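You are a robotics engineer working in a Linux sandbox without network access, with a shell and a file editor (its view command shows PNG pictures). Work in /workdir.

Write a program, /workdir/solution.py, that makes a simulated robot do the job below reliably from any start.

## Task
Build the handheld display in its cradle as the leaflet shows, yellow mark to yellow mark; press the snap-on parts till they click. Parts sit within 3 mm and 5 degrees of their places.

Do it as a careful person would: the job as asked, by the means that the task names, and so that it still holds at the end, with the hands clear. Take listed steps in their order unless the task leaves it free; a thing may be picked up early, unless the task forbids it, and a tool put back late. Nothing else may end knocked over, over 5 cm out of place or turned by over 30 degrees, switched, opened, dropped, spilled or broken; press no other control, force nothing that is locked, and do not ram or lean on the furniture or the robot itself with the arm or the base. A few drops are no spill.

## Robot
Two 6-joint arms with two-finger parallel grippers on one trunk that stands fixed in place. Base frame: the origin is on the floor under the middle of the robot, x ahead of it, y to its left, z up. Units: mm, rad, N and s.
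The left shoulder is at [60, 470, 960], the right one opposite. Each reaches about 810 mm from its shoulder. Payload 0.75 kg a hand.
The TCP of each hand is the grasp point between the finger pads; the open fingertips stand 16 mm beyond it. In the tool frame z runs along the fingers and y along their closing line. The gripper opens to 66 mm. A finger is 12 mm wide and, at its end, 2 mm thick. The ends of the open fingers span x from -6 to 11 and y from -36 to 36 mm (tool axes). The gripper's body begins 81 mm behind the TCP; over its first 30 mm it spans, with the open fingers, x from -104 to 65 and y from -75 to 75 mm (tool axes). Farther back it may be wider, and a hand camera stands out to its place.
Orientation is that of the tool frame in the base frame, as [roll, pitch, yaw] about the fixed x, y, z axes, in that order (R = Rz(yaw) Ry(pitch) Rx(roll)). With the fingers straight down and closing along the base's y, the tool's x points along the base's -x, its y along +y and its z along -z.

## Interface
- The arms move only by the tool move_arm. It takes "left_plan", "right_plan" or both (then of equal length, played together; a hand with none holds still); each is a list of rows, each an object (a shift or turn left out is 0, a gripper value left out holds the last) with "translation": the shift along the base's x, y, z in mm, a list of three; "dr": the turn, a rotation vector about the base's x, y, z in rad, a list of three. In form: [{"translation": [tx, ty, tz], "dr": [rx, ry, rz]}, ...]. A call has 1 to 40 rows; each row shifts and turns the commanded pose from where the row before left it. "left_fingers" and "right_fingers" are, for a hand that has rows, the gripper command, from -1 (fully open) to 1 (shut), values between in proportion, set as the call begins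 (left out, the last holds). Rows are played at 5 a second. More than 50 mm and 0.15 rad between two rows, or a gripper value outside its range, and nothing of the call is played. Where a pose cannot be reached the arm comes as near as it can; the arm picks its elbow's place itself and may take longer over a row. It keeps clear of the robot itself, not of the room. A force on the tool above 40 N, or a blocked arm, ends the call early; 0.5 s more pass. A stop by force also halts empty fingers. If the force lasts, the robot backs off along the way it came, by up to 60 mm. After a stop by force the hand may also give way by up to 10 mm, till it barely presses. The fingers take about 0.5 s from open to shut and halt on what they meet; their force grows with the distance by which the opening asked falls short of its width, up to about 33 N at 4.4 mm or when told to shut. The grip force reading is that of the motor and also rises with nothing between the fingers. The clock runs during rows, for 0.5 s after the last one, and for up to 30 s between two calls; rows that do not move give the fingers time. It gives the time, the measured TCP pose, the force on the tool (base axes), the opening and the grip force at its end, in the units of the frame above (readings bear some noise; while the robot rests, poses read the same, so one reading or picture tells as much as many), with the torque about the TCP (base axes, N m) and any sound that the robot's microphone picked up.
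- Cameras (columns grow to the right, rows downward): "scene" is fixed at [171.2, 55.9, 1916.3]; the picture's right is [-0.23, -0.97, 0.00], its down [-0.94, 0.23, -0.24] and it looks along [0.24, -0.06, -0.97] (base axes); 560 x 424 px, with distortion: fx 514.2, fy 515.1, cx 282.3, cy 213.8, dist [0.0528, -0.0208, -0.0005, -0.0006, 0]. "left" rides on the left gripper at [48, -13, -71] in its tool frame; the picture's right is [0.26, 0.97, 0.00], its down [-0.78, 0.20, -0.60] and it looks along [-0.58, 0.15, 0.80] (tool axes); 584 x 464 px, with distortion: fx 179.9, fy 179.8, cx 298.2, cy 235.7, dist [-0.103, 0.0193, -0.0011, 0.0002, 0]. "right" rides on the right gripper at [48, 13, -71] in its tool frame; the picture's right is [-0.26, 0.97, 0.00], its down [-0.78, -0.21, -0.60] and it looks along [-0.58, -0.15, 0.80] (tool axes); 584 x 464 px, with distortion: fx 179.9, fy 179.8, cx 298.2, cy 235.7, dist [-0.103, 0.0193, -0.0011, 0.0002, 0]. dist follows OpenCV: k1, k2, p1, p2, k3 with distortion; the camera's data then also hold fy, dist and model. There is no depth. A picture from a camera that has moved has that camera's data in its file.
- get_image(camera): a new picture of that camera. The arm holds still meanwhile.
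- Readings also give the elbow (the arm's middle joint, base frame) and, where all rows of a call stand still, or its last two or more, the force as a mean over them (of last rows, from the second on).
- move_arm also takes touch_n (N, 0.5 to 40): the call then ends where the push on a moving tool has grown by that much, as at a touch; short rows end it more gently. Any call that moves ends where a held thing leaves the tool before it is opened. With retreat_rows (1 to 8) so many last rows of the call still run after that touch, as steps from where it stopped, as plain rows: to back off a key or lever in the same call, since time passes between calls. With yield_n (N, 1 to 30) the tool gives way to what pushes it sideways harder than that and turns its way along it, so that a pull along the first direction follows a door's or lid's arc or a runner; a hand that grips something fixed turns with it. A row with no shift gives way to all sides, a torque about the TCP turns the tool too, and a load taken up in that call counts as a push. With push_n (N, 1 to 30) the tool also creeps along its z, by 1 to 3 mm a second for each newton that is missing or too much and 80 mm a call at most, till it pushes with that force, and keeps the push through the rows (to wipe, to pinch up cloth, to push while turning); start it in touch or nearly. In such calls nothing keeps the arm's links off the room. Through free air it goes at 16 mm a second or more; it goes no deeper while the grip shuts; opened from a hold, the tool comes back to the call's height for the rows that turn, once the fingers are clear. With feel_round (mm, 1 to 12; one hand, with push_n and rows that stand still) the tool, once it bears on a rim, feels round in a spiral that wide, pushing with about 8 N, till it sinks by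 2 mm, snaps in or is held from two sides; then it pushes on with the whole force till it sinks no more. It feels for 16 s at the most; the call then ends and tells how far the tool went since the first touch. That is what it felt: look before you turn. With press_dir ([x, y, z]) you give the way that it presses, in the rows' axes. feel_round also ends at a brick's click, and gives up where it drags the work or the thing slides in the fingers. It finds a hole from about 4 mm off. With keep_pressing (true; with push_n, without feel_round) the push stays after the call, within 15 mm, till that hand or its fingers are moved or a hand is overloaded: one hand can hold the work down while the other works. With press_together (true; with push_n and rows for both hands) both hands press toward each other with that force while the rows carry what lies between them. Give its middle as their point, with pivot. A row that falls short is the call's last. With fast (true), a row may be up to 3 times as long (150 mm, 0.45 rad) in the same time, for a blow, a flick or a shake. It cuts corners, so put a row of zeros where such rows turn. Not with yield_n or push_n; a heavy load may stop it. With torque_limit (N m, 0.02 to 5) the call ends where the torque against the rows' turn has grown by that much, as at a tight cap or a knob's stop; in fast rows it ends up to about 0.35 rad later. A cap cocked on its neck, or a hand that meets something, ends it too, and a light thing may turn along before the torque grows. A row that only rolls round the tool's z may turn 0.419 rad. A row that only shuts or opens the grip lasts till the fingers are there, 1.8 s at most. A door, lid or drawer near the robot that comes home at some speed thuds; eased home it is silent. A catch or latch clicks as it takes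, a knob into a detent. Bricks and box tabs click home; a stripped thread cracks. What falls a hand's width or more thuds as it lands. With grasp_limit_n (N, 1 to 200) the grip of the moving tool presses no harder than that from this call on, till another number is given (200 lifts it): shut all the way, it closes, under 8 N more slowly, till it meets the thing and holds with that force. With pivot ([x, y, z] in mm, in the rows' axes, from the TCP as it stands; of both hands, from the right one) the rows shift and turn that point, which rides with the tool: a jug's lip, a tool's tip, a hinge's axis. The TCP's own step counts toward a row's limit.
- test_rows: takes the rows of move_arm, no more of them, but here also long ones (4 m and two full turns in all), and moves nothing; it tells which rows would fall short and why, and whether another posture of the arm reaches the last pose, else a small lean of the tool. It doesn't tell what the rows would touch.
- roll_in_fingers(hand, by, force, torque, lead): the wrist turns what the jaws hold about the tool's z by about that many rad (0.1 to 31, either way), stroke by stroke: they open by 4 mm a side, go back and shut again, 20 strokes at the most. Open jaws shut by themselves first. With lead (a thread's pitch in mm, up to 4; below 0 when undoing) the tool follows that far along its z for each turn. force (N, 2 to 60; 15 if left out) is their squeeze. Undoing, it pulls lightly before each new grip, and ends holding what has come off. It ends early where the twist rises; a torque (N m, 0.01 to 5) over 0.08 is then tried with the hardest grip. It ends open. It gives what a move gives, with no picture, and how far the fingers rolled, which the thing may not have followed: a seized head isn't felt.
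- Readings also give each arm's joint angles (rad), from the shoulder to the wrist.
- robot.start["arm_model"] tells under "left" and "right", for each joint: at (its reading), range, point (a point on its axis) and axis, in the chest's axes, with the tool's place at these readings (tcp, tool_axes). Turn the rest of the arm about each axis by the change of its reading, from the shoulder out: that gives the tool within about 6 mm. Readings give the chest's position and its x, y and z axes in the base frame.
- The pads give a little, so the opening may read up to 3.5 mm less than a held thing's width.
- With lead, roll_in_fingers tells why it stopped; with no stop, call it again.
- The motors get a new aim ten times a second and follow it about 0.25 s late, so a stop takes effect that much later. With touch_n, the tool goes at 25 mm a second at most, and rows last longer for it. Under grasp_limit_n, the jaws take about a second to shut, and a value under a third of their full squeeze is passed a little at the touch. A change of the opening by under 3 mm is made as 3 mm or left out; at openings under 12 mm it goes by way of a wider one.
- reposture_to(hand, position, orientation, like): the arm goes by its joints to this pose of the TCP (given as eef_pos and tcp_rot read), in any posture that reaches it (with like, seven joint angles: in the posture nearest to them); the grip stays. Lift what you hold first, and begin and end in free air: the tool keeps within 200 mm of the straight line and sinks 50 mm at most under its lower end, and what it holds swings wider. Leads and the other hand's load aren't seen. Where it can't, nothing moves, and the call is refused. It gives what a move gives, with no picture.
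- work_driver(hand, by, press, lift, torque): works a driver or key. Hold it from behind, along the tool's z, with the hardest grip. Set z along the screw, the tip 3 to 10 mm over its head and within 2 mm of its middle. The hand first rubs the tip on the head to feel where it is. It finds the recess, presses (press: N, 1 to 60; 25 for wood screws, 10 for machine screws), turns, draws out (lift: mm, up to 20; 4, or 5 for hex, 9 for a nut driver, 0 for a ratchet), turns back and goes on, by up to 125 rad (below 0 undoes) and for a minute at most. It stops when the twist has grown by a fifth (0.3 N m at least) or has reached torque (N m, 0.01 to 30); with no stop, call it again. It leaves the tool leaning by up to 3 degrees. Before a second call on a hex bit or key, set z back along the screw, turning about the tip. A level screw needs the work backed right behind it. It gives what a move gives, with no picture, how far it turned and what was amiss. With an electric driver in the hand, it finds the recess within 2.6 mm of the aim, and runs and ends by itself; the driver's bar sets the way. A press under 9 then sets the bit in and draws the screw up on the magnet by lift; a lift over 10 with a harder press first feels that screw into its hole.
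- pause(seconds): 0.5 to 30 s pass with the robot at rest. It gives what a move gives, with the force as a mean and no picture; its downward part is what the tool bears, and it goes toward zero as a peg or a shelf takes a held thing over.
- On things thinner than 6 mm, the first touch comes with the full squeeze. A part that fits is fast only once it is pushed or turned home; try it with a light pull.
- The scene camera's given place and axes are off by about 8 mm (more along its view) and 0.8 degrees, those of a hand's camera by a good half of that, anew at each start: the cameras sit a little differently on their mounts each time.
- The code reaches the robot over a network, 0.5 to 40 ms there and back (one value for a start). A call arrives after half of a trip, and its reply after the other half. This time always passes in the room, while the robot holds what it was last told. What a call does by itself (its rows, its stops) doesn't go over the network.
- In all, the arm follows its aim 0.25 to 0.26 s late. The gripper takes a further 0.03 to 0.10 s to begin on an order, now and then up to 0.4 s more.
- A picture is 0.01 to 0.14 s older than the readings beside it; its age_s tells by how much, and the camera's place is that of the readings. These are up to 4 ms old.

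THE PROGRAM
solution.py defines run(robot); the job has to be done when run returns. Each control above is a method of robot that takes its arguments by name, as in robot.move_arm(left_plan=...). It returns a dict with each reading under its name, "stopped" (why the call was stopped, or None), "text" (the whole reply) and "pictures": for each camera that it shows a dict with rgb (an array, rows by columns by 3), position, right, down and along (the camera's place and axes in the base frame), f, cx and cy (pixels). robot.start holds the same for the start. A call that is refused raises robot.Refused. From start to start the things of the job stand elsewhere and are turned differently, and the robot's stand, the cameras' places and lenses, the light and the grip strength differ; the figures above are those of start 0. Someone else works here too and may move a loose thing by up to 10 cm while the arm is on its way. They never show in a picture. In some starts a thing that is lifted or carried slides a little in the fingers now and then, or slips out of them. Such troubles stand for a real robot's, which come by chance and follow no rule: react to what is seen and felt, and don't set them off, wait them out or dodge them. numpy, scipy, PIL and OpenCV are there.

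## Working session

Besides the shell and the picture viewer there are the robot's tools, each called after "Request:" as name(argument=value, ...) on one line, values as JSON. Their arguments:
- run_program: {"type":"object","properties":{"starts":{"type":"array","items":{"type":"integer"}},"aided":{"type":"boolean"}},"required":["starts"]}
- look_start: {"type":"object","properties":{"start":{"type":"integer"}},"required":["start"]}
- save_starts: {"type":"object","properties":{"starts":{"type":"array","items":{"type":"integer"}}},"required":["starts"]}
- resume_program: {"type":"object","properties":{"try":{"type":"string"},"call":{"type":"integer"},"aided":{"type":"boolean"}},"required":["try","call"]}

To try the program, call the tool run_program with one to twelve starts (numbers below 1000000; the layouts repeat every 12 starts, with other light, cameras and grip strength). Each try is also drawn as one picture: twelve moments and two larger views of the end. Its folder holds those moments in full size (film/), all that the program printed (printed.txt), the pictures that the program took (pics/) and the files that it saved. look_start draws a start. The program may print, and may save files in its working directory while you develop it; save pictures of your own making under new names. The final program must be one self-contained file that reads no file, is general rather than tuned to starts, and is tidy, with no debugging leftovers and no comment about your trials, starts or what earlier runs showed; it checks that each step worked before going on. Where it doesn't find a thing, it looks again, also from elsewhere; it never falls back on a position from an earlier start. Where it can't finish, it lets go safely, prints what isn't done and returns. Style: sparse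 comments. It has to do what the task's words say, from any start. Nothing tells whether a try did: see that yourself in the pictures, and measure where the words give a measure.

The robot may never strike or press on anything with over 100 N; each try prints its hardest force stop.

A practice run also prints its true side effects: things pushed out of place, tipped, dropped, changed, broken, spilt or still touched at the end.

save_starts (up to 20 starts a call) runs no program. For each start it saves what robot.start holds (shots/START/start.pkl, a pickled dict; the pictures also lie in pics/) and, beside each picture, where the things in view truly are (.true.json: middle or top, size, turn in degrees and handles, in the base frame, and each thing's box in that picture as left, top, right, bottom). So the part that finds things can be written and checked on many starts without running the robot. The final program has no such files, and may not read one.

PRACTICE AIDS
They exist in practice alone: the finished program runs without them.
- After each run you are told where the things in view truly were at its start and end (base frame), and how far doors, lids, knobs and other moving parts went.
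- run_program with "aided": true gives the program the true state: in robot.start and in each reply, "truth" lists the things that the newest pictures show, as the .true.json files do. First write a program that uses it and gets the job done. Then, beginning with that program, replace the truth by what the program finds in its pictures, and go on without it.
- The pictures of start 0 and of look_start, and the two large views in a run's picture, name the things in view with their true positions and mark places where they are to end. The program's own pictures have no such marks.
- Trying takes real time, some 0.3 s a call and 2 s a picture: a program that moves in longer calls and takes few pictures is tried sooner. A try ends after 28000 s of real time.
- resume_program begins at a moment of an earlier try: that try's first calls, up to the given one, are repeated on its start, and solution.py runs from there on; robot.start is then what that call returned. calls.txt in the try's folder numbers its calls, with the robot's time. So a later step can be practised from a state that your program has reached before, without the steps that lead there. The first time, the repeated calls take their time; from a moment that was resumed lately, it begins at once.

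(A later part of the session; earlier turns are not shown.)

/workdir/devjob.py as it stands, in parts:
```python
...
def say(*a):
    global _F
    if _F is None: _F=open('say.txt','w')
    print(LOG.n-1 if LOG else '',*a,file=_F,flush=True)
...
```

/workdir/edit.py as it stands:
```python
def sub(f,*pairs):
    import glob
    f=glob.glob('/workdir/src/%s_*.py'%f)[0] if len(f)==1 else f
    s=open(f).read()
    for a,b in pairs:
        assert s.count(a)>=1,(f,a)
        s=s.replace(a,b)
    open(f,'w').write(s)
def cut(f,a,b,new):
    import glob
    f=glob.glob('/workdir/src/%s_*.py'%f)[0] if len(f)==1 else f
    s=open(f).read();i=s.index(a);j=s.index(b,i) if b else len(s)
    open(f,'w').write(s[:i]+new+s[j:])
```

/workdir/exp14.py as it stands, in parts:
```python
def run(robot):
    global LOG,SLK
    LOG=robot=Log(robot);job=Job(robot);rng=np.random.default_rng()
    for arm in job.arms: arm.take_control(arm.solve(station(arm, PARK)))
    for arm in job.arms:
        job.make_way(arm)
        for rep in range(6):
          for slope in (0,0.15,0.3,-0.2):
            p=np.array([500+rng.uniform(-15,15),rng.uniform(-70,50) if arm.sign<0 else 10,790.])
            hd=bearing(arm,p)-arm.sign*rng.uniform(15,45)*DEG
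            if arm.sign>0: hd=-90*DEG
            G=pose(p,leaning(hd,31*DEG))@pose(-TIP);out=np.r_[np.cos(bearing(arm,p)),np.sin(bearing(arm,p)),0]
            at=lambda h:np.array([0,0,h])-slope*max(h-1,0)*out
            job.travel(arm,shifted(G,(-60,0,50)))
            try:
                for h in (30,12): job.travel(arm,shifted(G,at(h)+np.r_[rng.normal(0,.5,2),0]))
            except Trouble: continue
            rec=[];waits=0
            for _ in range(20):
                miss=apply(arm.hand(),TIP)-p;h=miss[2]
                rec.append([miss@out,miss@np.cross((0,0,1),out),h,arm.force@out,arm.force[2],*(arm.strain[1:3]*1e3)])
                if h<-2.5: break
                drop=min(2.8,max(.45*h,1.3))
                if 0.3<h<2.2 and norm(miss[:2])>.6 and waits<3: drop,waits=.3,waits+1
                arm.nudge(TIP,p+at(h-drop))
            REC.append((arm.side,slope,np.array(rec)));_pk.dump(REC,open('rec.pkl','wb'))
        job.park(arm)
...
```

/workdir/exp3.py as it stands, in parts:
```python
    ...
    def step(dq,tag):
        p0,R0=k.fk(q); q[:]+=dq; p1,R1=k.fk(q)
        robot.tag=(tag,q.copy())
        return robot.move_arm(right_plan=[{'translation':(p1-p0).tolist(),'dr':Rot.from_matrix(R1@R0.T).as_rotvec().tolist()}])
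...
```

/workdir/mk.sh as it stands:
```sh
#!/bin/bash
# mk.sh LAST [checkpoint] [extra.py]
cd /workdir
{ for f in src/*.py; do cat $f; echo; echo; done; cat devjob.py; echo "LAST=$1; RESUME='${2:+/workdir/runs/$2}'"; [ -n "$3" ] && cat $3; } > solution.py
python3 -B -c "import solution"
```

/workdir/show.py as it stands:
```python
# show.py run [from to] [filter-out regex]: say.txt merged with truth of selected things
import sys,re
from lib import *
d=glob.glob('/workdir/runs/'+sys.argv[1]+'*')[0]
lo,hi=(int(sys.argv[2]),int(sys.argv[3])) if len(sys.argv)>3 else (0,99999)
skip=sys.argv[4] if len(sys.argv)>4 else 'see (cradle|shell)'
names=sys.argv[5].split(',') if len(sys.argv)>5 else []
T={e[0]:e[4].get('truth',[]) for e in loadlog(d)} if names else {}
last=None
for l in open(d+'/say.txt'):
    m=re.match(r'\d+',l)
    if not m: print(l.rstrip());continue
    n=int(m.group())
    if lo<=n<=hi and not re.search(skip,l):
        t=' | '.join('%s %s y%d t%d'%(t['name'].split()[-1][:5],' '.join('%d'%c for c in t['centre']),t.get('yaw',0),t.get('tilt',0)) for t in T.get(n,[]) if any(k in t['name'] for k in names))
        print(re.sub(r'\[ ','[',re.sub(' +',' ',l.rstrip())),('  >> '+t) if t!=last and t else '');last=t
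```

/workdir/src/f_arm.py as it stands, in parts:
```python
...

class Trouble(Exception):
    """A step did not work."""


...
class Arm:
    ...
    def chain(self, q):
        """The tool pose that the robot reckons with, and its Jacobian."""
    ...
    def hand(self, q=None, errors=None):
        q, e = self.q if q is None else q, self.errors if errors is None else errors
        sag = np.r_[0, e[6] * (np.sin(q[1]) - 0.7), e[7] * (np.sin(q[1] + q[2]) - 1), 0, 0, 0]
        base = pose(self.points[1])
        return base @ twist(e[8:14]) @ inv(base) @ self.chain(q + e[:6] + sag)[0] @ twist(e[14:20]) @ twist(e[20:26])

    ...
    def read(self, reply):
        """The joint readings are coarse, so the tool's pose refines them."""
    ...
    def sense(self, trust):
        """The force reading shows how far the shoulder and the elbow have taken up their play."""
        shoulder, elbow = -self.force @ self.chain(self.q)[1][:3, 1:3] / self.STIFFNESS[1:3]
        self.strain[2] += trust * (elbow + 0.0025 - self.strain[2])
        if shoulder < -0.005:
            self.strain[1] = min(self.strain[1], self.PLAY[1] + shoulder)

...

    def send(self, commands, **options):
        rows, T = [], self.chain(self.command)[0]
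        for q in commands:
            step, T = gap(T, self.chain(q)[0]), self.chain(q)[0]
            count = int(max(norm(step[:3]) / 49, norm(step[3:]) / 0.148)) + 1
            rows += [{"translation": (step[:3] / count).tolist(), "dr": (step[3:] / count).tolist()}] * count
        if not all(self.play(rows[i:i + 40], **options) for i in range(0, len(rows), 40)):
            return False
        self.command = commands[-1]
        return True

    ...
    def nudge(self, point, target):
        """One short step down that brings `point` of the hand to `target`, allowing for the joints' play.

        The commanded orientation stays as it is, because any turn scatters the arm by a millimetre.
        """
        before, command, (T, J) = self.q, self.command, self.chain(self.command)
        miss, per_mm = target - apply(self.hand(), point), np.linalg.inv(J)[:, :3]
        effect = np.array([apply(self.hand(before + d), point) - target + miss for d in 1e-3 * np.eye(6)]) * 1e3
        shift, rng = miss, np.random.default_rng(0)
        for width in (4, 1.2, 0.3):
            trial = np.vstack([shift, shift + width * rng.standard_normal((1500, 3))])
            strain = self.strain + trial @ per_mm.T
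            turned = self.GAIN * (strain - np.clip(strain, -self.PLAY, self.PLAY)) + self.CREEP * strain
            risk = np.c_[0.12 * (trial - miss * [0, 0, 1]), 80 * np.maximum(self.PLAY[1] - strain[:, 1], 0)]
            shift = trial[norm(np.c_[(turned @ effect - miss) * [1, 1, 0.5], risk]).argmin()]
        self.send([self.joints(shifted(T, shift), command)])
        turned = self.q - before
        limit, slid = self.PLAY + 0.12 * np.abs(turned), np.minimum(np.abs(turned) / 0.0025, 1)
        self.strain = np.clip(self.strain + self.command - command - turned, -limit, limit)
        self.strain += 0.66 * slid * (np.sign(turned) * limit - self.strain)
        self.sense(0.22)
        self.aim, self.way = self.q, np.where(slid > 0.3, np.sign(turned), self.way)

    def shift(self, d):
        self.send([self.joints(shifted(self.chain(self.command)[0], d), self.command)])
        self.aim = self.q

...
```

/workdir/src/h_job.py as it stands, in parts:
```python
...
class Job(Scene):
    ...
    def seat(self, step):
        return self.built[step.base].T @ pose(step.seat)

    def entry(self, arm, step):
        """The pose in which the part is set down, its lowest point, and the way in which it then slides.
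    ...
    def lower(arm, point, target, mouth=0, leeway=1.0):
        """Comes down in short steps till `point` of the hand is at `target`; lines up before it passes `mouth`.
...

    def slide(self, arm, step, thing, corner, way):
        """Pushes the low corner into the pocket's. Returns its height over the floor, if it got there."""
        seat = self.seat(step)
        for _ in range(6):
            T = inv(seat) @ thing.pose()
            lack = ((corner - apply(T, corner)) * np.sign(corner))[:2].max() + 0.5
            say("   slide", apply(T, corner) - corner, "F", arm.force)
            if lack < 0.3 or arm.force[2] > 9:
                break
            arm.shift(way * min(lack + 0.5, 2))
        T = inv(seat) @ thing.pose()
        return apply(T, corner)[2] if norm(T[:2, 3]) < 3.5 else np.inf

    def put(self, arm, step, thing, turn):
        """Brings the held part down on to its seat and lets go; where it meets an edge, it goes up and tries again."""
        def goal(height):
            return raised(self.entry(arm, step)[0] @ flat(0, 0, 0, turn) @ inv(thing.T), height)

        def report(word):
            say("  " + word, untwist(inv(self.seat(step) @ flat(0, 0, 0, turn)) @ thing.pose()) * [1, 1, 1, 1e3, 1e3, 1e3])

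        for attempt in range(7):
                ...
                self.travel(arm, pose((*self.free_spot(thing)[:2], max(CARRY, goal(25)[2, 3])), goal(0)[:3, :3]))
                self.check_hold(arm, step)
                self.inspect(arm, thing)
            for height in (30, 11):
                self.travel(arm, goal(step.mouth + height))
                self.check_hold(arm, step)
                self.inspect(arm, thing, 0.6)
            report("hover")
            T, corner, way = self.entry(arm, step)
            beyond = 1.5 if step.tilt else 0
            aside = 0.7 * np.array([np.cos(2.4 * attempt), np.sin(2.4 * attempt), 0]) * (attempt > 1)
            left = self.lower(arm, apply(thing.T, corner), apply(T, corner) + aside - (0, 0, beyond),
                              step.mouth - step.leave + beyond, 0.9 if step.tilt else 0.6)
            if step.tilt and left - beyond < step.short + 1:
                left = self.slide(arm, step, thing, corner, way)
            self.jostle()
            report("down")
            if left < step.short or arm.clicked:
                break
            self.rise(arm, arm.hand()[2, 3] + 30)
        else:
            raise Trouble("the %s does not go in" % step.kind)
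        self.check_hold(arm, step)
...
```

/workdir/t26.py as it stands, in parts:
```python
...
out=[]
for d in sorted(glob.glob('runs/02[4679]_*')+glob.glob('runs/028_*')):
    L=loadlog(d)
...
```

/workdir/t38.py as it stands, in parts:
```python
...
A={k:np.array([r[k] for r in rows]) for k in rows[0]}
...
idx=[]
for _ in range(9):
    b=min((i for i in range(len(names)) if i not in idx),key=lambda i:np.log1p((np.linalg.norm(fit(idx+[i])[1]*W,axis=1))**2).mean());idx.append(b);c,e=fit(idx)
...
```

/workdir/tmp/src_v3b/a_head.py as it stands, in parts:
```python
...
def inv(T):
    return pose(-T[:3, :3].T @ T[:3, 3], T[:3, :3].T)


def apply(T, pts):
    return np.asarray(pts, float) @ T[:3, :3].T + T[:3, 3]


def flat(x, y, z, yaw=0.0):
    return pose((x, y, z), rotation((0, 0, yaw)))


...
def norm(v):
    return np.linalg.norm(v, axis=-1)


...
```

Request:
run_program(starts=[128,129,130,131,132,133,134,135], aided=true)

```text
start 128: the program crashed; ended at 1028 s after 721 calls; force stops 1, the hardest at 42 N; side effects: unit speaker is still touched; picture: runs/029_start128/film.png
truly, at the start (base frame, mm): back shell middle [326.0, -147.0, 752.0], turned -111.0 degrees; round speaker middle [508.0, -358.0, 745.0], turned -127.0 degrees; circuit board middle [470.0, 315.0, 771.0], turned -94.0 degrees; light guide middle [559.0, 347.0, 758.0], turned -99.0 degrees; diffuser middle [549.0, 256.0, 757.0], turned -96.0 degrees; black screen middle [539.0, 165.0, 758.0], turned -93.0 degrees; battery middle [341.0, -297.0, 745.0], turned -64.0 degrees; backlight frame middle [454.0, 171.0, 763.0], turned -96.0 degrees; steel bezel middle [633.0, 247.0, 756.0], turned -96.0 degrees; front cover middle [489.0, -227.0, 751.0],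 turned -111.0 degrees; black wheel cap middle [674.0, -381.0, 754.0], turned -90.0 degrees; tare key middle [409.0, -852.0, 791.0], slid to -0.0 (shut 0.0, open 2.0); bench scale middle [335.0, -910.0, 778.0], turned 90.0 degrees; finished display module middle [650.0, -897.0, 969.0], turned -99.0 degrees; finished display module middle [646.0, -1013.0, 968.0], turned 82.0 degrees; finished display module middle [713.0, -905.0, 969.0], turned -100.0 degrees
truly, at the end (base frame, mm): back shell middle [500.0, -9.0, 762.0], turned -90.0 degrees; round speaker middle [497.0, -40.0, 773.0], turned -179.0 degrees; circuit board middle [470.0, 315.0, 771.0], turned -94.0 degrees; light guide middle [559.0, 347.0, 758.0], turned -99.0 degrees; diffuser middle [549.0, 256.0, 757.0], turned -96.0 degrees; black screen middle [539.0, 165.0, 758.0], turned -93.0 degrees; battery middle [341.0, -297.0, 745.0], turned -64.0 degrees; backlight frame middle [454.0, 171.0, 763.0], turned -96.0 degrees; steel bezel middle [633.0, 247.0, 756.0], turned -96.0 degrees; front cover middle [489.0, -227.0, 751.0], turned -111.0 degrees; red key cap middle [674.0, -225.0, 752.0], turned -90.0 degrees; black wheel cap middle [674.0, -381.0, 754.0], turned -90.0 degrees; peg holder middle [649.0, -303.0, 745.0], turned -90.0 degrees; panel holder middle [549.0, 256.0, 748.0], turned -96.0 degrees; display leaflet middle [823.0, -42.0, 873.0], turned -91.0 degrees
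truly, parts that move: tare key slides from 0 (shut) to 2 (open) mm: -0 at the start, -0 to -0 on the way, -0 at the end
the speaker does not go in
the speaker does not go in
the speaker does not go in
the speaker does not go in
the speaker does not go in
Traceback (most recent call last):
  File "solution.py", line 1724, in run
    main(job,first)
    ~~~~^^^^^^^^^^^
  File "solution.py", line 1736, in main
    save(job,k);job.install(STEPS[k])
                ~~~~~~~~~~~^^^^^^^^^^
  File "solution.py", line 1641, in install
    return self.place(step, thing)
           ~~~~~~~~~~^^^^^^^^^^^^^
  File "solution.py", line 1559, in place
    self.put(arm, step, thing, putting - taking)
    ~~~~~~~~^^^^^^^^^^^^^^^^^^^^^^^^^^^^^^^^^^^^
  File "solution.py", line 1485, in put
    left = self.lower(arm, apply(thing.T, corner), apply(T, corner) + aside - (0, 0, beyond),
  File "solution.py", line 1376, in lower
    arm.nudge(point, target + (0, 0, wanted))
    ~~~~~~~~~^^^^^^^^^^^^^^^^^^^^^^^^^^^^^^^^
  File "solution.py", line 875, in nudge
    self.send([self.joints(shifted(T, shift), command)])
    ~~~~~~~~~^^^^^^^^^^^^^^^^^^^^^^^^^^^^^^^^^^^^^^^^^^^
  File "solution.py", line 828, in send
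    step, T = gap(T, self.chain(q)[0]), self.chain(q)[0]
                     ~~~~~~~~~~^^^
  File "solution.py", line 700, in chain
    for i, angle in enumerate(q - self.zero):
                              ~~^~~~~~~~~~~
TypeError: unsupported operand type(s) for -: 'NoneType' and 'float'

start 129: the program crashed; ended at 592 s after 368 calls; force stops 1, the hardest at 45 N; side effects: unit speaker is still touched; picture: runs/029_start129/film.png
truly, at the start (base frame, mm): back shell middle [425.0, -260.0, 752.0], turned -81.0 degrees; round speaker middle [477.0, -400.0, 745.0], turned -72.0 degrees; white spacer middle [657.0, -175.0, 752.0], turned -105.0 degrees; white spacer middle [644.0, -225.0, 752.0], turned -105.0 degrees; white spacer middle [630.0, -276.0, 752.0], turned -105.0 degrees; white spacer middle [617.0, -326.0, 752.0], turned -105.0 degrees; circuit board middle [390.0, 362.0, 771.0], turned -74.0 degrees; light guide middle [463.0, 423.0, 758.0], turned -79.0 degrees; diffuser middle [485.0, 334.0, 757.0], turned -76.0 degrees; black screen middle [506.0, 244.0, 758.0], turned -73.0 degrees; battery middle [399.0, -431.0, 745.0], turned -84.0 degrees; backlight frame middle [425.0, 221.0, 763.0], turned -76.0 degrees; steel bezel middle [567.0, 354.0, 756.0], turned -76.0 degrees; front cover middle [525.0, -249.0, 751.0], turned -80.0 degrees; red key cap middle [705.0, -188.0, 752.0], turned -105.0 degrees; yellow key cap middle [692.0, -238.0, 752.0], turned -105.0 degrees
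truly, at the end (base frame, mm): back shell middle [500.0, -9.0, 762.0], turned -90.0 degrees; round speaker middle [520.0, -25.0, 770.0], turned -75.0 degrees; white spacer middle [657.0, -175.0, 752.0], turned -105.0 degrees; white spacer middle [644.0, -225.0, 752.0], turned -105.0 degrees; white spacer middle [630.0, -276.0, 752.0], turned -105.0 degrees; white spacer middle [617.0, -326.0, 752.0], turned -105.0 degrees; circuit board middle [390.0, 362.0, 771.0], turned -74.0 degrees; light guide middle [463.0, 423.0, 758.0], turned -79.0 degrees; diffuser middle [485.0, 334.0, 757.0], turned -76.0 degrees; black screen middle [506.0, 244.0, 758.0], turned -73.0 degrees; battery middle [399.0, -431.0, 745.0], turned -84.0 degrees; backlight frame middle [425.0, 221.0, 763.0], turned -76.0 degrees; steel bezel middle [567.0, 354.0, 756.0], turned -76.0 degrees; front cover middle [525.0, -249.0, 751.0], turned -80.0 degrees; red key cap middle [705.0, -188.0, 752.0], turned -105.0 degrees; yellow key cap middle [692.0, -238.0, 752.0], turned -105.0 degrees
the speaker does not go in
the speaker does not go in
Traceback (most recent call last):
  File "solution.py", line 1724, in run
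    main(job,first)
    ~~~~^^^^^^^^^^^
  File "solution.py", line 1736, in main
    save(job,k);job.install(STEPS[k])
                ~~~~~~~~~~~^^^^^^^^^^
  File "solution.py", line 1641, in install
    return self.place(step, thing)
           ~~~~~~~~~~^^^^^^^^^^^^^
  File "solution.py", line 1559, in place
    self.put(arm, step, thing, putting - taking)
    ~~~~~~~~^^^^^^^^^^^^^^^^^^^^^^^^^^^^^^^^^^^^
  File "solution.py", line 1485, in put
    left = self.lower(arm, apply(thing.T, corner), apply(T, corner) + aside - (0, 0, beyond),
  File "solution.py", line 1376, in lower
    arm.nudge(point, target + (0, 0, wanted))
    ~~~~~~~~~^^^^^^^^^^^^^^^^^^^^^^^^^^^^^^^^
  File "solution.py", line 875, in nudge
    self.send([self.joints(shifted(T, shift), command)])
    ~~~~~~~~~^^^^^^^^^^^^^^^^^^^^^^^^^^^^^^^^^^^^^^^^^^^
  File "solution.py", line 828, in send
    step, T = gap(T, self.chain(q)[0]), self.chain(q)[0]
                     ~~~~~~~~~~^^^
  File "solution.py", line 700, in chain
    for i, angle in enumerate(q - self.zero):
                              ~~^~~~~~~~~~~
TypeError: unsupported operand type(s) for -: 'NoneType' and 'float'

start 130: the program crashed; ended at 1050 s after 745 calls; force stops 0; side effects: none; picture: runs/029_start130/film.png
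truly, at the start (base frame, mm): back shell middle [367.0, -185.0, 752.0], turned -56.0 degrees; round speaker middle [494.0, -400.0, 745.0], turned -90.0 degrees; white spacer middle [627.0, -227.0, 752.0], turned -92.0 degrees; white spacer middle [625.0, -279.0, 752.0], turned -92.0 degrees; white spacer middle [623.0, -331.0, 752.0], turned -92.0 degrees; white spacer middle [621.0, -383.0, 752.0], turned -92.0 degrees; circuit board middle [463.0, 367.0, 771.0], turned -101.0 degrees; light guide middle [555.0, 389.0, 758.0], turned -106.0 degrees; diffuser middle [535.0, 299.0, 757.0], turned -103.0 degrees; black screen middle [514.0, 210.0, 758.0], turned -100.0 degrees; battery middle [407.0, -392.0, 745.0], turned -117.0 degrees; backlight frame middle [430.0, 226.0, 763.0], turned -103.0 degrees; steel bezel middle [617.0, 280.0, 756.0], turned -103.0 degrees; front cover middle [534.0, -234.0, 751.0], turned -104.0 degrees; red key cap middle [677.0, -229.0, 752.0], turned -92.0 degrees; yellow key cap middle [675.0, -281.0, 752.0], turned -92.0 degrees
truly, at the end (base frame, mm): back shell middle [500.0, -9.0, 762.0], turned -90.0 degrees; round speaker middle [382.0, -9.0, 745.0], turned -111.0 degrees; white spacer middle [627.0, -227.0, 752.0], turned -92.0 degrees; white spacer middle [625.0, -279.0, 752.0], turned -92.0 degrees; white spacer middle [623.0, -331.0, 752.0], turned -92.0 degrees; white spacer middle [621.0, -383.0, 752.0], turned -92.0 degrees; circuit board middle [463.0, 367.0, 771.0], turned -101.0 degrees; light guide middle [555.0, 389.0, 758.0], turned -106.0 degrees; diffuser middle [535.0, 299.0, 757.0], turned -103.0 degrees; battery middle [407.0, -392.0, 745.0], turned -117.0 degrees; backlight frame middle [430.0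, 226.0, 763.0], turned -103.0 degrees; steel bezel middle [617.0, 280.0, 756.0], turned -103.0 degrees; front cover middle [534.0, -234.0, 751.0], turned -104.0 degrees; red key cap middle [677.0, -229.0, 752.0], turned -92.0 degrees; yellow key cap middle [675.0, -281.0, 752.0], turned -92.0 degrees; green key cap middle [673.0, -332.0, 752.0], turned -92.0 degrees
the speaker is not where it was
the speaker does not go in
the speaker does not go in
the speaker does not go in
the speaker does not go in
the speaker does not go in
the speaker does not go in
Traceback (most recent call last):
  File "solution.py", line 1724, in run
    main(job,first)
    ~~~~^^^^^^^^^^^
  File "solution.py", line 1736, in main
    save(job,k);job.install(STEPS[k])
                ~~~~~~~~~~~^^^^^^^^^^
  File "solution.py", line 1652, in install
    raise Trouble("the %s could not be fitted" % step.kind)
<run_path>.Trouble: the speaker could not be fitted

start 131: the program crashed; ended at 1098 s after 789 calls; force stops 1, the hardest at 40 N; side effects: none; picture: runs/029_start131/film.png
truly, at the start (base frame, mm): back shell middle [355.0, -150.0, 752.0], turned -124.0 degrees; round speaker middle [424.0, -415.0, 745.0], turned -124.0 degrees; white spacer middle [606.0, -249.0, 752.0], turned -89.0 degrees; white spacer middle [607.0, -301.0, 752.0], turned -89.0 degrees; white spacer middle [608.0, -353.0, 752.0], turned -89.0 degrees; white spacer middle [609.0, -405.0, 752.0], turned -89.0 degrees; circuit board middle [470.0, 326.0, 771.0], turned -86.0 degrees; light guide middle [554.0, 370.0, 758.0], turned -91.0 degrees; diffuser middle [557.0, 278.0, 757.0], turned -88.0 degrees; black screen middle [560.0, 186.0, 758.0], turned -85.0 degrees;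 battery middle [324.0, -403.0, 745.0], turned -81.0 degrees; backlight frame middle [475.0, 181.0, 763.0], turned -88.0 degrees; steel bezel middle [642.0, 281.0, 756.0], turned -88.0 degrees; front cover middle [500.0, -218.0, 751.0], turned -81.0 degrees; red key cap middle [656.0, -248.0, 752.0], turned -89.0 degrees; yellow key cap middle [657.0, -300.0, 752.0], turned -89.0 degrees
truly, at the end (base frame, mm): back shell middle [500.0, -11.0, 762.0], turned -90.0 degrees; round speaker middle [381.0, -12.0, 745.0], turned -35.0 degrees; white spacer middle [608.0, -353.0, 752.0], turned -89.0 degrees; white spacer middle [609.0, -405.0, 752.0], turned -89.0 degrees; circuit board middle [470.0, 326.0, 771.0], turned -86.0 degrees; light guide middle [554.0, 370.0, 758.0], turned -91.0 degrees; diffuser middle [557.0, 278.0, 757.0], turned -88.0 degrees; black screen middle [560.0, 186.0, 758.0], turned -85.0 degrees; battery middle [324.0, -403.0, 745.0], turned -81.0 degrees; backlight frame middle [475.0, 181.0, 763.0], turned -88.0 degrees; steel bezel middle [642.0, 281.0, 756.0], turned -88.0 degrees; front cover middle [500.0, -218.0, 751.0], turned -81.0 degrees; red key cap middle [656.0, -248.0, 752.0], turned -89.0 degrees; yellow key cap middle [657.0, -300.0, 752.0], turned -89.0 degrees; green key cap middle [658.0, -352.0, 752.0], turned -89.0 degrees; black wheel cap middle [659.0, -404.0, 754.0], turned -89.0 degrees
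the speaker does not go in
the speaker does not go in
a pose is out of reach
the speaker does not go in
the speaker does not go in
a pose is out of reach
a pose is out of reach
Traceback (most recent call last):
  File "solution.py", line 1724, in run
    main(job,first)
    ~~~~^^^^^^^^^^^
  File "solution.py", line 1736, in main
    save(job,k);job.install(STEPS[k])
                ~~~~~~~~~~~^^^^^^^^^^
  File "solution.py", line 1652, in install
    raise Trouble("the %s could not be fitted" % step.kind)
<run_path>.Trouble: the speaker could not be fitted

start 132: the program crashed; ended at 1185 s after 874 calls; force stops 0; side effects: none; picture: runs/029_start132/film.png
truly, at the start (base frame, mm): back shell middle [356.0, -126.0, 752.0], turned -111.0 degrees; round speaker middle [441.0, -402.0, 745.0], turned -122.0 degrees; white spacer middle [631.0, -244.0, 752.0], turned -87.0 degrees; white spacer middle [634.0, -296.0, 752.0], turned -87.0 degrees; white spacer middle [636.0, -348.0, 752.0], turned -87.0 degrees; white spacer middle [639.0, -400.0, 752.0], turned -87.0 degrees; circuit board middle [342.0, 342.0, 771.0], turned -100.0 degrees; light guide middle [434.0, 365.0, 758.0], turned -105.0 degrees; diffuser middle [414.0, 275.0, 757.0], turned -102.0 degrees; black screen middle [395.0, 185.0, 758.0], turned -99.0 degrees; battery middle [372.0, -347.0, 745.0], turned -84.0 degrees; backlight frame middle [311.0, 200.0, 763.0], turned -102.0 degrees; steel bezel middle [497.0, 257.0, 756.0], turned -102.0 degrees; front cover middle [475.0, -222.0, 751.0], turned -102.0 degrees; red key cap middle [681.0, -241.0, 752.0], turned -87.0 degrees; yellow key cap middle [684.0, -293.0, 752.0], turned -87.0 degrees
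truly, at the end (base frame, mm): back shell middle [500.0, -9.0, 762.0], turned -90.0 degrees; round speaker middle [382.0, -8.0, 745.0], turned 162.0 degrees; white spacer middle [631.0, -244.0, 752.0], turned -87.0 degrees; white spacer middle [634.0, -296.0, 752.0], turned -87.0 degrees; white spacer middle [636.0, -348.0, 752.0], turned -87.0 degrees; white spacer middle [639.0, -400.0, 752.0], turned -87.0 degrees; circuit board middle [342.0, 342.0, 771.0], turned -100.0 degrees; light guide middle [434.0, 365.0, 758.0], turned -105.0 degrees; diffuser middle [414.0, 275.0, 757.0], turned -102.0 degrees; black screen middle [395.0, 185.0, 758.0], turned -99.0 degrees; battery middle [372.0, -347.0, 745.0], turned -84.0 degrees; backlight frame middle [311.0, 200.0, 763.0], turned -102.0 degrees; steel bezel middle [497.0, 257.0, 756.0], turned -102.0 degrees; front cover middle [475.0, -222.0, 751.0], turned -102.0 degrees; red key cap middle [681.0, -241.0, 752.0], turned -87.0 degrees; yellow key cap middle [684.0, -293.0, 752.0], turned -87.0 degrees
the speaker does not go in
the speaker does not go in
the speaker does not go in
the speaker does not go in
the speaker does not go in
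the speaker does not go in
the speaker does not go in
Traceback (most recent call last):
  File "solution.py", line 1724, in run
    main(job,first)
    ~~~~^^^^^^^^^^^
  File "solution.py", line 1736, in main
    save(job,k);job.install(STEPS[k])
                ~~~~~~~~~~~^^^^^^^^^^
  File "solution.py", line 1652, in install
    raise Trouble("the %s could not be fitted" % step.kind)
<run_path>.Trouble: the speaker could not be fitted

start 133: the program crashed; ended at 1172 s after 848 calls; force stops 0; side effects: none; picture: runs/029_start133/film.png
truly, at the start (base frame, mm): back shell middle [367.0, -188.0, 752.0], turned -75.0 degrees; round speaker middle [514.0, -385.0, 745.0], turned -105.0 degrees; white spacer middle [628.0, -217.0, 752.0], turned -86.0 degrees; white spacer middle [631.0, -269.0, 752.0], turned -86.0 degrees; white spacer middle [634.0, -320.0, 752.0], turned -86.0 degrees; white spacer middle [637.0, -372.0, 752.0], turned -86.0 degrees; circuit board middle [401.0, 339.0, 771.0], turned -74.0 degrees; light guide middle [474.0, 400.0, 758.0], turned -79.0 degrees; diffuser middle [496.0, 311.0, 757.0], turned -76.0 degrees; black screen middle [518.0, 221.0, 758.0], turned -73.0 degrees; battery middle [462.0, -358.0, 745.0], turned -94.0 degrees; backlight frame middle [436.0, 198.0, 763.0], turned -76.0 degrees; steel bezel middle [578.0, 331.0, 756.0], turned -76.0 degrees; front cover middle [525.0, -208.0, 751.0], turned -97.0 degrees; red key cap middle [677.0, -213.0, 752.0], turned -86.0 degrees; yellow key cap middle [681.0, -265.0, 752.0], turned -86.0 degrees
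truly, at the end (base frame, mm): back shell middle [500.0, -11.0, 762.0], turned -90.0 degrees; round speaker middle [380.0, -10.0, 745.0], turned -49.0 degrees; white spacer middle [628.0, -217.0, 752.0], turned -86.0 degrees; white spacer middle [631.0, -269.0, 752.0], turned -86.0 degrees; white spacer middle [634.0, -320.0, 752.0], turned -86.0 degrees; white spacer middle [637.0, -372.0, 752.0], turned -86.0 degrees; circuit board middle [401.0, 339.0, 771.0], turned -74.0 degrees; light guide middle [474.0, 400.0, 758.0], turned -79.0 degrees; diffuser middle [496.0, 311.0, 757.0], turned -76.0 degrees; black screen middle [518.0, 221.0, 758.0], turned -73.0 degrees; backlight frame middle [436.0, 198.0, 763.0], turned -76.0 degrees; steel bezel middle [578.0, 331.0, 756.0], turned -76.0 degrees; front cover middle [525.0, -208.0, 751.0], turned -97.0 degrees; red key cap middle [677.0, -213.0, 752.0], turned -86.0 degrees; yellow key cap middle [681.0, -265.0, 752.0], turned -86.0 degrees; green key cap middle [684.0, -317.0, 752.0], turned -86.0 degrees
the speaker does not go in
the speaker does not go in
the speaker does not go in
a pose is out of reach
the speaker does not go in
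the speaker does not go in
a pose is out of reach
Traceback (most recent call last):
  File "solution.py", line 1724, in run
    main(job,first)
    ~~~~^^^^^^^^^^^
  File "solution.py", line 1736, in main
    save(job,k);job.install(STEPS[k])
                ~~~~~~~~~~~^^^^^^^^^^
  File "solution.py", line 1652, in install
    raise Trouble("the %s could not be fitted" % step.kind)
<run_path>.Trouble: the speaker could not be fitted

start 134: the program crashed; ended at 368 s after 176 calls; force stops 0; side effects: none; picture: runs/029_start134/film.png
truly, at the start (base frame, mm): back shell middle [398.0, -260.0, 752.0], turned -73.0 degrees; round speaker middle [557.0, -339.0, 745.0], turned -88.0 degrees; white spacer middle [611.0, -257.0, 752.0], turned -87.0 degrees; white spacer middle [614.0, -309.0, 752.0], turned -87.0 degrees; white spacer middle [617.0, -361.0, 752.0], turned -87.0 degrees; white spacer middle [619.0, -413.0, 752.0], turned -87.0 degrees; circuit board middle [398.0, 345.0, 771.0], turned -71.0 degrees; light guide middle [467.0, 410.0, 758.0], turned -76.0 degrees; diffuser middle [494.0, 322.0, 757.0], turned -73.0 degrees; black screen middle [520.0, 233.0, 758.0], turned -70.0 degrees; battery middle [456.0, -430.0, 745.0], turned -109.0 degrees; backlight frame middle [439.0, 206.0, 763.0], turned -73.0 degrees; steel bezel middle [575.0, 346.0, 756.0], turned -73.0 degrees; front cover middle [517.0, -217.0, 751.0], turned -70.0 degrees; red key cap middle [661.0, -255.0, 752.0], turned -87.0 degrees; yellow key cap middle [664.0, -307.0, 752.0], turned -87.0 degrees
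truly, at the end (base frame, mm): back shell middle [500.0, -9.0, 762.0], turned -90.0 degrees; round speaker middle [377.0, 3.0, 745.0], turned -157.0 degrees; white spacer middle [611.0, -257.0, 752.0], turned -87.0 degrees; white spacer middle [614.0, -309.0, 752.0], turned -87.0 degrees; white spacer middle [617.0, -361.0, 752.0], turned -87.0 degrees; white spacer middle [619.0, -413.0, 752.0], turned -87.0 degrees; circuit board middle [398.0, 345.0, 771.0], turned -71.0 degrees; light guide middle [467.0, 410.0, 758.0], turned -76.0 degrees; diffuser middle [494.0, 322.0, 757.0], turned -73.0 degrees; black screen middle [520.0, 233.0, 758.0], turned -70.0 degrees; battery middle [456.0, -430.0, 745.0], turned -109.0 degrees; backlight frame middle [439.0, 206.0, 763.0], turned -73.0 degrees; steel bezel middle [575.0, 346.0, 756.0], turned -73.0 degrees; front cover middle [517.0, -217.0, 751.0], turned -70.0 degrees; red key cap middle [661.0, -255.0, 752.0], turned -87.0 degrees; yellow key cap middle [664.0, -307.0, 752.0], turned -87.0 degrees
the part slipped from the fingers
a pose is out of reach
no grip on the speaker is within reach
no grip on the speaker is within reach
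no grip on the speaker is within reach
no grip on the speaker is within reach
no grip on the speaker is within reach
Traceback (most recent call last):
  File "solution.py", line 1724, in run
    main(job,first)
    ~~~~^^^^^^^^^^^
  File "solution.py", line 1736, in main
    save(job,k);job.install(STEPS[k])
                ~~~~~~~~~~~^^^^^^^^^^
  File "solution.py", line 1652, in install
    raise Trouble("the %s could not be fitted" % step.kind)
<run_path>.Trouble: the speaker could not be fitted

start 135: the program crashed; ended at 506 s after 293 calls; force stops 1, the hardest at 43 N; side effects: unit speaker is still touched; picture: runs/029_start135/film.png
truly, at the start (base frame, mm): back shell middle [368.0, -240.0, 752.0], turned -99.0 degrees; round speaker middle [489.0, -441.0, 745.0], turned -77.0 degrees; white spacer middle [614.0, -240.0, 752.0], turned -89.0 degrees; white spacer middle [615.0, -292.0, 752.0], turned -89.0 degrees; white spacer middle [616.0, -344.0, 752.0], turned -89.0 degrees; white spacer middle [617.0, -396.0, 752.0], turned -89.0 degrees; circuit board middle [440.0, 408.0, 771.0], turned -109.0 degrees; light guide middle [534.0, 417.0, 758.0], turned -114.0 degrees; diffuser middle [502.0, 331.0, 757.0], turned -111.0 degrees; black screen middle [470.0, 245.0, 758.0], turned -108.0 degrees; battery middle [378.0, -370.0, 745.0], turned -73.0 degrees; backlight frame middle [389.0, 272.0, 763.0], turned -111.0 degrees; steel bezel middle [582.0, 301.0, 756.0], turned -111.0 degrees; front cover middle [519.0, -223.0, 751.0], turned -104.0 degrees; red key cap middle [664.0, -239.0, 752.0], turned -89.0 degrees; yellow key cap middle [665.0, -291.0, 752.0], turned -89.0 degrees
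truly, at the end (base frame, mm): back shell middle [500.0, -9.0, 762.0], turned -90.0 degrees; round speaker middle [501.0, -40.0, 774.0], turned -51.0 degrees; white spacer middle [614.0, -240.0, 752.0], turned -89.0 degrees; white spacer middle [615.0, -292.0, 752.0], turned -89.0 degrees; white spacer middle [616.0, -344.0, 752.0], turned -89.0 degrees; white spacer middle [617.0, -396.0, 752.0], turned -89.0 degrees; circuit board middle [440.0, 408.0, 771.0], turned -109.0 degrees; light guide middle [534.0, 417.0, 758.0], turned -114.0 degrees; diffuser middle [502.0, 331.0, 757.0], turned -111.0 degrees; black screen middle [470.0, 245.0, 758.0], turned -108.0 degrees; battery middle [378.0, -370.0, 745.0], turned -73.0 degrees; backlight frame middle [389.0, 272.0, 763.0], turned -111.0 degrees; steel bezel middle [582.0, 301.0, 756.0], turned -111.0 degrees; front cover middle [519.0, -223.0, 751.0], turned -104.0 degrees; red key cap middle [664.0, -239.0, 752.0], turned -89.0 degrees; yellow key cap middle [665.0, -291.0, 752.0], turned -89.0 degrees
the part slipped from the fingers
the speaker does not go in
Traceback (most recent call last):
  File "solution.py", line 1724, in run
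    main(job,first)
    ~~~~^^^^^^^^^^^
  File "solution.py", line 1736, in main
    save(job,k);job.install(STEPS[k])
                ~~~~~~~~~~~^^^^^^^^^^
  File "solution.py", line 1641, in install
    return self.place(step, thing)
           ~~~~~~~~~~^^^^^^^^^^^^^
  File "solution.py", line 1559, in place
    self.put(arm, step, thing, putting - taking)
    ~~~~~~~~^^^^^^^^^^^^^^^^^^^^^^^^^^^^^^^^^^^^
  File "solution.py", line 1485, in put
    left = self.lower(arm, apply(thing.T, corner), apply(T, corner) + aside - (0, 0, beyond),
  File "solution.py", line 1376, in lower
    arm.nudge(point, target + (0, 0, wanted))
    ~~~~~~~~~^^^^^^^^^^^^^^^^^^^^^^^^^^^^^^^^
  File "solution.py", line 875, in nudge
    self.send([self.joints(shifted(T, shift), command)])
    ~~~~~~~~~^^^^^^^^^^^^^^^^^^^^^^^^^^^^^^^^^^^^^^^^^^^
  File "solution.py", line 828, in send
    step, T = gap(T, self.chain(q)[0]), self.chain(q)[0]
                     ~~~~~~~~~~^^^
  File "solution.py", line 700, in chain
    for i, angle in enumerate(q - self.zero):
                              ~~^~~~~~~~~~~
TypeError: unsupported operand type(s) for -: 'NoneType' and 'float'
```

```bash
cd /workdir; python3 show.py 029_start132 75 125 'see (cradle|shell)' speak | cut -c1-150; python3 show.py 029_start135 255 295 'see' speak | cut -c1-150 | tail -32
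```

```text
75 nudge [-0.4 -0.4 14.8] F [3.6 3.2 0.9]   >> speak 441 -402 745 y-122 t0
76 nudge [-1.1 -1.1 11.6] F [-7.6 -7.4 2.2] 
77 nudge [2.2 2. 14.5] F [-10.7 -8.6 1.9] 
78 nudge [0.6 0.8 11.2] F [3.8 3.6 0.8] 
79 nudge [1.6 2. 13.8] F [-10.5 -8.5 1.5] 
80 nudge [1.3 0.7 12.7] F [4.4 3.3 1. ] 
81 nudge [1.4 0.5 12.5] F [-1.3 -1.9 -0.1] 
81 down [-0.5 1.4 12.5 -5.7 -3.5 -2. ] 
87 hover [-0.5 0.8 20.3 5.4 0.6 1.8] 
87 nudge [0.8 0.5 20.3] F [1.4 0.3 2.1] 
88 nudge [-0.6 -0.7 16.8] F [2.8 2.3 1.9] 
89 nudge [0.7 0.8 15.7] F [-10.2 -9.3 1.6] 
90 nudge [-1.1 -1.3 9.9] F [1.8 1.1 1.3] 
91 nudge [-0.1 -0.5 5.3] F [-9. -7.4 2.1] 
92 nudge [-0.3 0. 0.8] F [-8.7 -7.8 3.3] 
93 nudge [0.6 0.5 0. ] F [-5.7 -5.6 2.2] 
93 down [-0.5 0.6 0. -0.1 -4. 0.6] 
98 left True [-0.3 0.3 0.1 -0.1 -0.2 -1.1] 
98 CHECKPOINT 1 
98 speaker right [30. 45. 165.] 
102 see speaker OK 0.84 n85 s0 [0.1 -0.4 0.1 -0.2 -0.8 -0. ] 
105 see speaker OK 0.87 n72 s1 [0.4 -0.2 0.2 -0.2 -0.1 -0. ] 
105 nudge [1.5 -0.6 15.9] F [-5.7 0.1 3.6] 
106 nudge [-0.8 -0.5 12.7] F [-0.2 -1.2 1.7] 
107 nudge [-2. 1.1 9.4] F [-0.4 -0.2 3.2] 
108 nudge [1.8 0.1 7.1] F [-4.1 0.8 3.8] 
109 nudge [0.4 0.6 4.7] F [1.1 0.6 2.3] 
110 nudge [0.1 0.6 3.2] F [-0.1 0.6 2.2] 
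111 nudge [-0.5 -0.1 0.9] F [0.1 0.9 2.4] 
112 nudge [-1. -0.4 -0.5] F [0.7 0.3 3. ] 
113 gripped 26.4 18.8 [-1.8 0.4 4.6]   >> speak 440 -402 745 y-122 t0
118 see speaker OK 0.55 n60 s27 [-0.3 -0.4 5.4 16.3 -22.5 -0.1]   >> speak 382 -3 820 y-92 t7
121 see speaker NO 0.52 n61 s0 [0.8 -0.2 -0.5 4.6 -46.3 -0. ]   >> speak 498 -41 785 y-92 t8
123 see speaker NO 0.48 n61 s0 [0.7 -0.1 -1. 0.7 -34.3 -0. ]   >> speak 498 -41 768 y-92 t8
123 hover [-2.5 1.4 13.9 64.7 110.7 -4.9] 
123 nudge [-23. -17.2 17.2] F [-3.4 -2.3 1.8] 
124 nudge [-5.6 5.6 16.7] F [-18.3 -12.8 5.6]   >> speak 515 -20 768 y-96 t15
124 down [24.3 -9.2 13.3 81.4 112.4 6.8] 
263 hover [-0.1 1.7 14.9 61.7 103.7 -1.4]   >> speak 499 -39 770 y-45 t9
263 nudge [-22.6 -15. 18.1] F [-10.3 -9. 1.5] 
264 nudge [-6.5 1.1 14.7] F [-24.4 -18.8 10.6]   >> speak 514 -24 767 y-46 t12
264 down [19.7 -9.6 11.3 74.9 109.6 10.2] 
269 hover [-3.2 2.7 15.1 67.3 94.9 5.3]   >> speak 496 -42 771 y-48 t14
269 nudge [-24.3 -17.8 18.4] F [-10.8 -9.1 2. ] 
270 nudge [1.3 1.8 17.7] F [-14.7 -10.6 3.9]   >> speak 522 -23 771 y-50 t6
271 nudge [1.6 1.8 16.1] F [10.8 9.4 6.2]   >> speak 522 -24 769 y-50 t1
271 down [22.4 -17.3 13.1 63.7 91.3 3.1] 
278 hover [-2.5 1. 15.3 66.7 108.8 -0.1]   >> speak 498 -42 772 y-50 t6
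278 nudge [-22.5 -16.8 18.6] F [-11.5 -10.5 1.6] 
279 nudge [0.4 -0.9 16.1] F [-13.7 -11.4 3.4]   >> speak 521 -26 770 y-51 t3
280 nudge [1.3 -0.1 16.1] F [-1.2 -1.9 4. ]   >> speak 522 -25 770 y-51 t3
281 nudge [1.1 0.5 16. ] F [-8.4 -9.4 4.9]   >> speak 522 -24 769 y-51 t3
282 nudge [1.3 1.8 15.6] F [-0.2 -2.5 5.3]   >> speak 522 -23 769 y-51 t2
283 nudge [1.5 1.9 15.3] F [11.7 8.4 9.6]   >> speak 522 -23 769 y-52 t2
283 down [21.8 -17.4 12.3 56.3 99.5 -3.6] 
293 hover [-0.2 -0.4 16.7 56.8 92.9 0.8]   >> speak 501 -40 774 y-51 t4
293 nudge [-21. -16.3 19.8] F [-6.1 -5.1 2.2] 
```

```bash
cd /workdir && sed -i 's/02\[4679\]_/02[4679]_/' t26.py && python3 t26.py && cat >> t38.py <<'E'
d=A['s'][:,2]+2.5-A['u'][:,2]
for lo,hi in((-30,-8),(-8,-4),(-4,0),(0,4),(4,8),(8,30)):
    m=(d>lo)&(d<=hi);r=(A['dq']-A['pred'])[m,2];print(lo,hi,m.sum(),'resid',r.mean(),r.std(),np.percentile(r,[10,50,90]))
im=np.full((700,1500,3),255,np.uint8)
import cv2
for k,x in enumerate((A['X'][:,2],A['s'][:,2]+2.5+A['dc'][:,2])):
    for v in range(-30,31,10): cv2.line(im,(375+750*k+v*11,0),(375+750*k+v*11,700),(220,220,220));cv2.line(im,(750*k,350-v*15),(750*k+750,350-v*15),(220,220,220))
    for a,b,sh in zip(x,A['dq'][:,2],A['dq'][:,1]): cv2.circle(im,(int(375+750*k+a*11),int(350-b*15)),1,(0,0,220) if sh>3 else (200,0,0),-1)
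cv2.imwrite('tmp/a.png',im)
E
sed -i 's/^for _ in range(9):/for _ in range(1):/' t38.py; python3 t38.py
```

```text
15770 7069
6172 [ 0.07 -0.   -0.54] [1.15 0.56 1.68]
['X4'] [-0.14] [0.75 0.56 1.81] [0.33 0.24 0.67]
-30 -8 40 resid -7.081284913655101 10.942429431380049 [-15.9   -4.45   0.28]
-8 -4 299 resid -1.54650993061613 5.899086490000452 [-5.36 -0.4   2.61]
-4 0 1987 resid -1.4368140300179548 6.940706411558074 [-4.19 -0.28  1.95]
0 4 3093 resid -1.1844653735969837 6.443965357278325 [-2.82 -0.14  1.74]
4 8 603 resid -0.34879733128221296 5.0977482281837885 [-3.04  0.08  2.83]
8 30 149 resid 0.41295718770167866 5.600599715883733 [-4.94  0.13  6.98]
```

View /workdir/tmp/a.png

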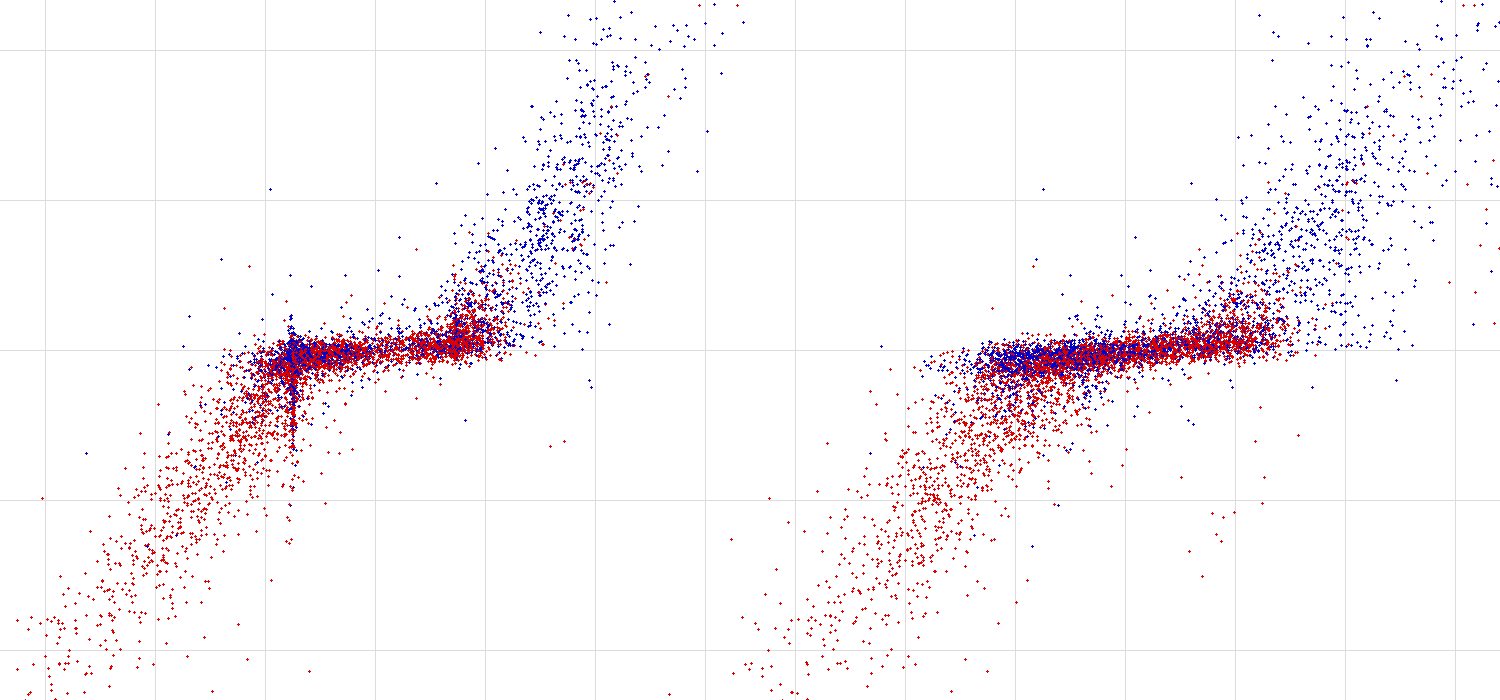

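```bash
cd /workdir && python3 - <<'E'
from edit import *
sub('f',("            risk = np.c_[0.12 * (trial - miss * [0, 0, 1]), 80 * np.maximum(self.PLAY[1] - strain[:, 1], 0)]\n",
"""            risk = np.c_[0.1 * (trial - miss * [0, 0, 1]), 80 * np.maximum(self.PLAY[1] - strain[:, 1], 0),
                         RISK * np.minimum(np.abs(strain[:, 2]) / self.PLAY[2], 1.15) ** 2]
"""),("class Trouble(Exception):","RISK = 0.5\n\n\nclass Trouble(Exception):"),
("        self.strain[2] += trust * (elbow + 0.0025 - self.strain[2])\n","        surprise = elbow + 0.0025 - self.strain[2]\n        self.strain[2] += surprise * np.clip(abs(surprise) / 0.018, trust, 0.8)\n"),
("""    def send(self, commands, **options):
        rows, T = [], self.chain(self.command)[0]
""","""    def send(self, commands, **options):
        if any(q is None for q in commands):
            raise Trouble("a pose is out of reach")
        rows, T = [], self.chain(self.command)[0]
"""))
sub('h',("""            left = self.lower(arm, apply(thing.T, corner), apply(T, corner) + aside - (0, 0, beyond),
                              step.mouth - step.leave + beyond, 0.9 if step.tilt else 0.6)
""","""            point = apply(thing.T @ flat(0, 0, 0, -turn), corner)
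            left = self.lower(arm, point, apply(T, corner) + aside - (0, 0, beyond), step.mouth - step.leave + beyond,
                              0.9 if step.tilt else 0.6)
"""),("left = self.slide(arm, step, thing, corner, way)","left = self.slide(arm, step, thing.T @ flat(0, 0, 0, -turn))"))
cut('h','    def slide(','    def put(','''    def slide(self, arm, step, held):
        """Pushes the low corner of a part, `held` in the hand, into the pocket's. Returns its height if it got there."""
        seat, (_, corner, way) = self.seat(step), self.entry(arm, step)
        for _ in range(6):
            T = inv(seat) @ arm.hand() @ held
            lack = ((corner - apply(T, corner)) * np.sign(corner))[:2].max() + 0.5
            say("   slide", apply(T, corner) - corner, "F", arm.force)
            if lack < 0.3 or arm.force[2] > 9:
                break
            arm.shift(way * min(lack + 0.5, 2))
        T = inv(seat) @ arm.hand() @ held
        return apply(T, corner)[2] if norm(T[:2, 3]) < 3.5 else np.inf

''')
sub('h',("T, corner, way = self.entry(arm, step)\n            beyond","T, corner, _ = self.entry(arm, step)\n            beyond"))
s=open('exp14.py').read()
s=s.replace("global LOG,SLK","global LOG,RISK").replace("(0,0.15,0.3,-0.2):","(0,0.35,0.6,0.9):\n            RISK=slope").replace("-slope*max(h-1,0)*out","").replace("drop,waits=.3,waits+1","drop,waits=max(.3,h/3),waits+1")
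open('exp14.py','w').write(s)
E
./mk.sh 0 "" exp14.py; python3 show.py 029_start134 100 176 'see (cradle|shell)|nudge' speak | cut -c1-150 | tail -12;  grep -B3 "out of reach" runs/029_start133/say.txt | cut -c1-120 | head -12
```

```text
150 sight [] 
155 sight [] 
160 sight [] 
165 sight [] 
170 sight [] 
175 sight [] 
176 TROUBLE a pose is out of reach 
176 TROUBLE no grip on the speaker is within reach 
176 TROUBLE no grip on the speaker is within reach 
176 TROUBLE no grip on the speaker is within reach 
176 TROUBLE no grip on the speaker is within reach 
176 TROUBLE no grip on the speaker is within reach 
501      see cradle OK 0.83 n245 s2 [-0.1  0.4  0.1  1.8  1.5 -0.8]
501      see shell OK 0.68 n163 s0 [ 0.   0.2 -0.1 -0.5 -0.6 -1.4]
501      see speaker OK 0.66 n62 s1 [  0.1  -0.1  -0.2  -0.5 -32.2  -0. ]
501 TROUBLE a pose is out of reach
--
835      see cradle OK 0.84 n245 s0 [-0.2  0.   0.   0.5  1.4 -0.7]
835      see shell OK 0.68 n158 s0 [-0.1  0.1 -0.1 -0.5 -0.6 -1.4]
835      see speaker OK 0.68 n64 s2 [  0.4  -0.    0.   -0.3 -53.2   0. ]
835 TROUBLE a pose is out of reach
```

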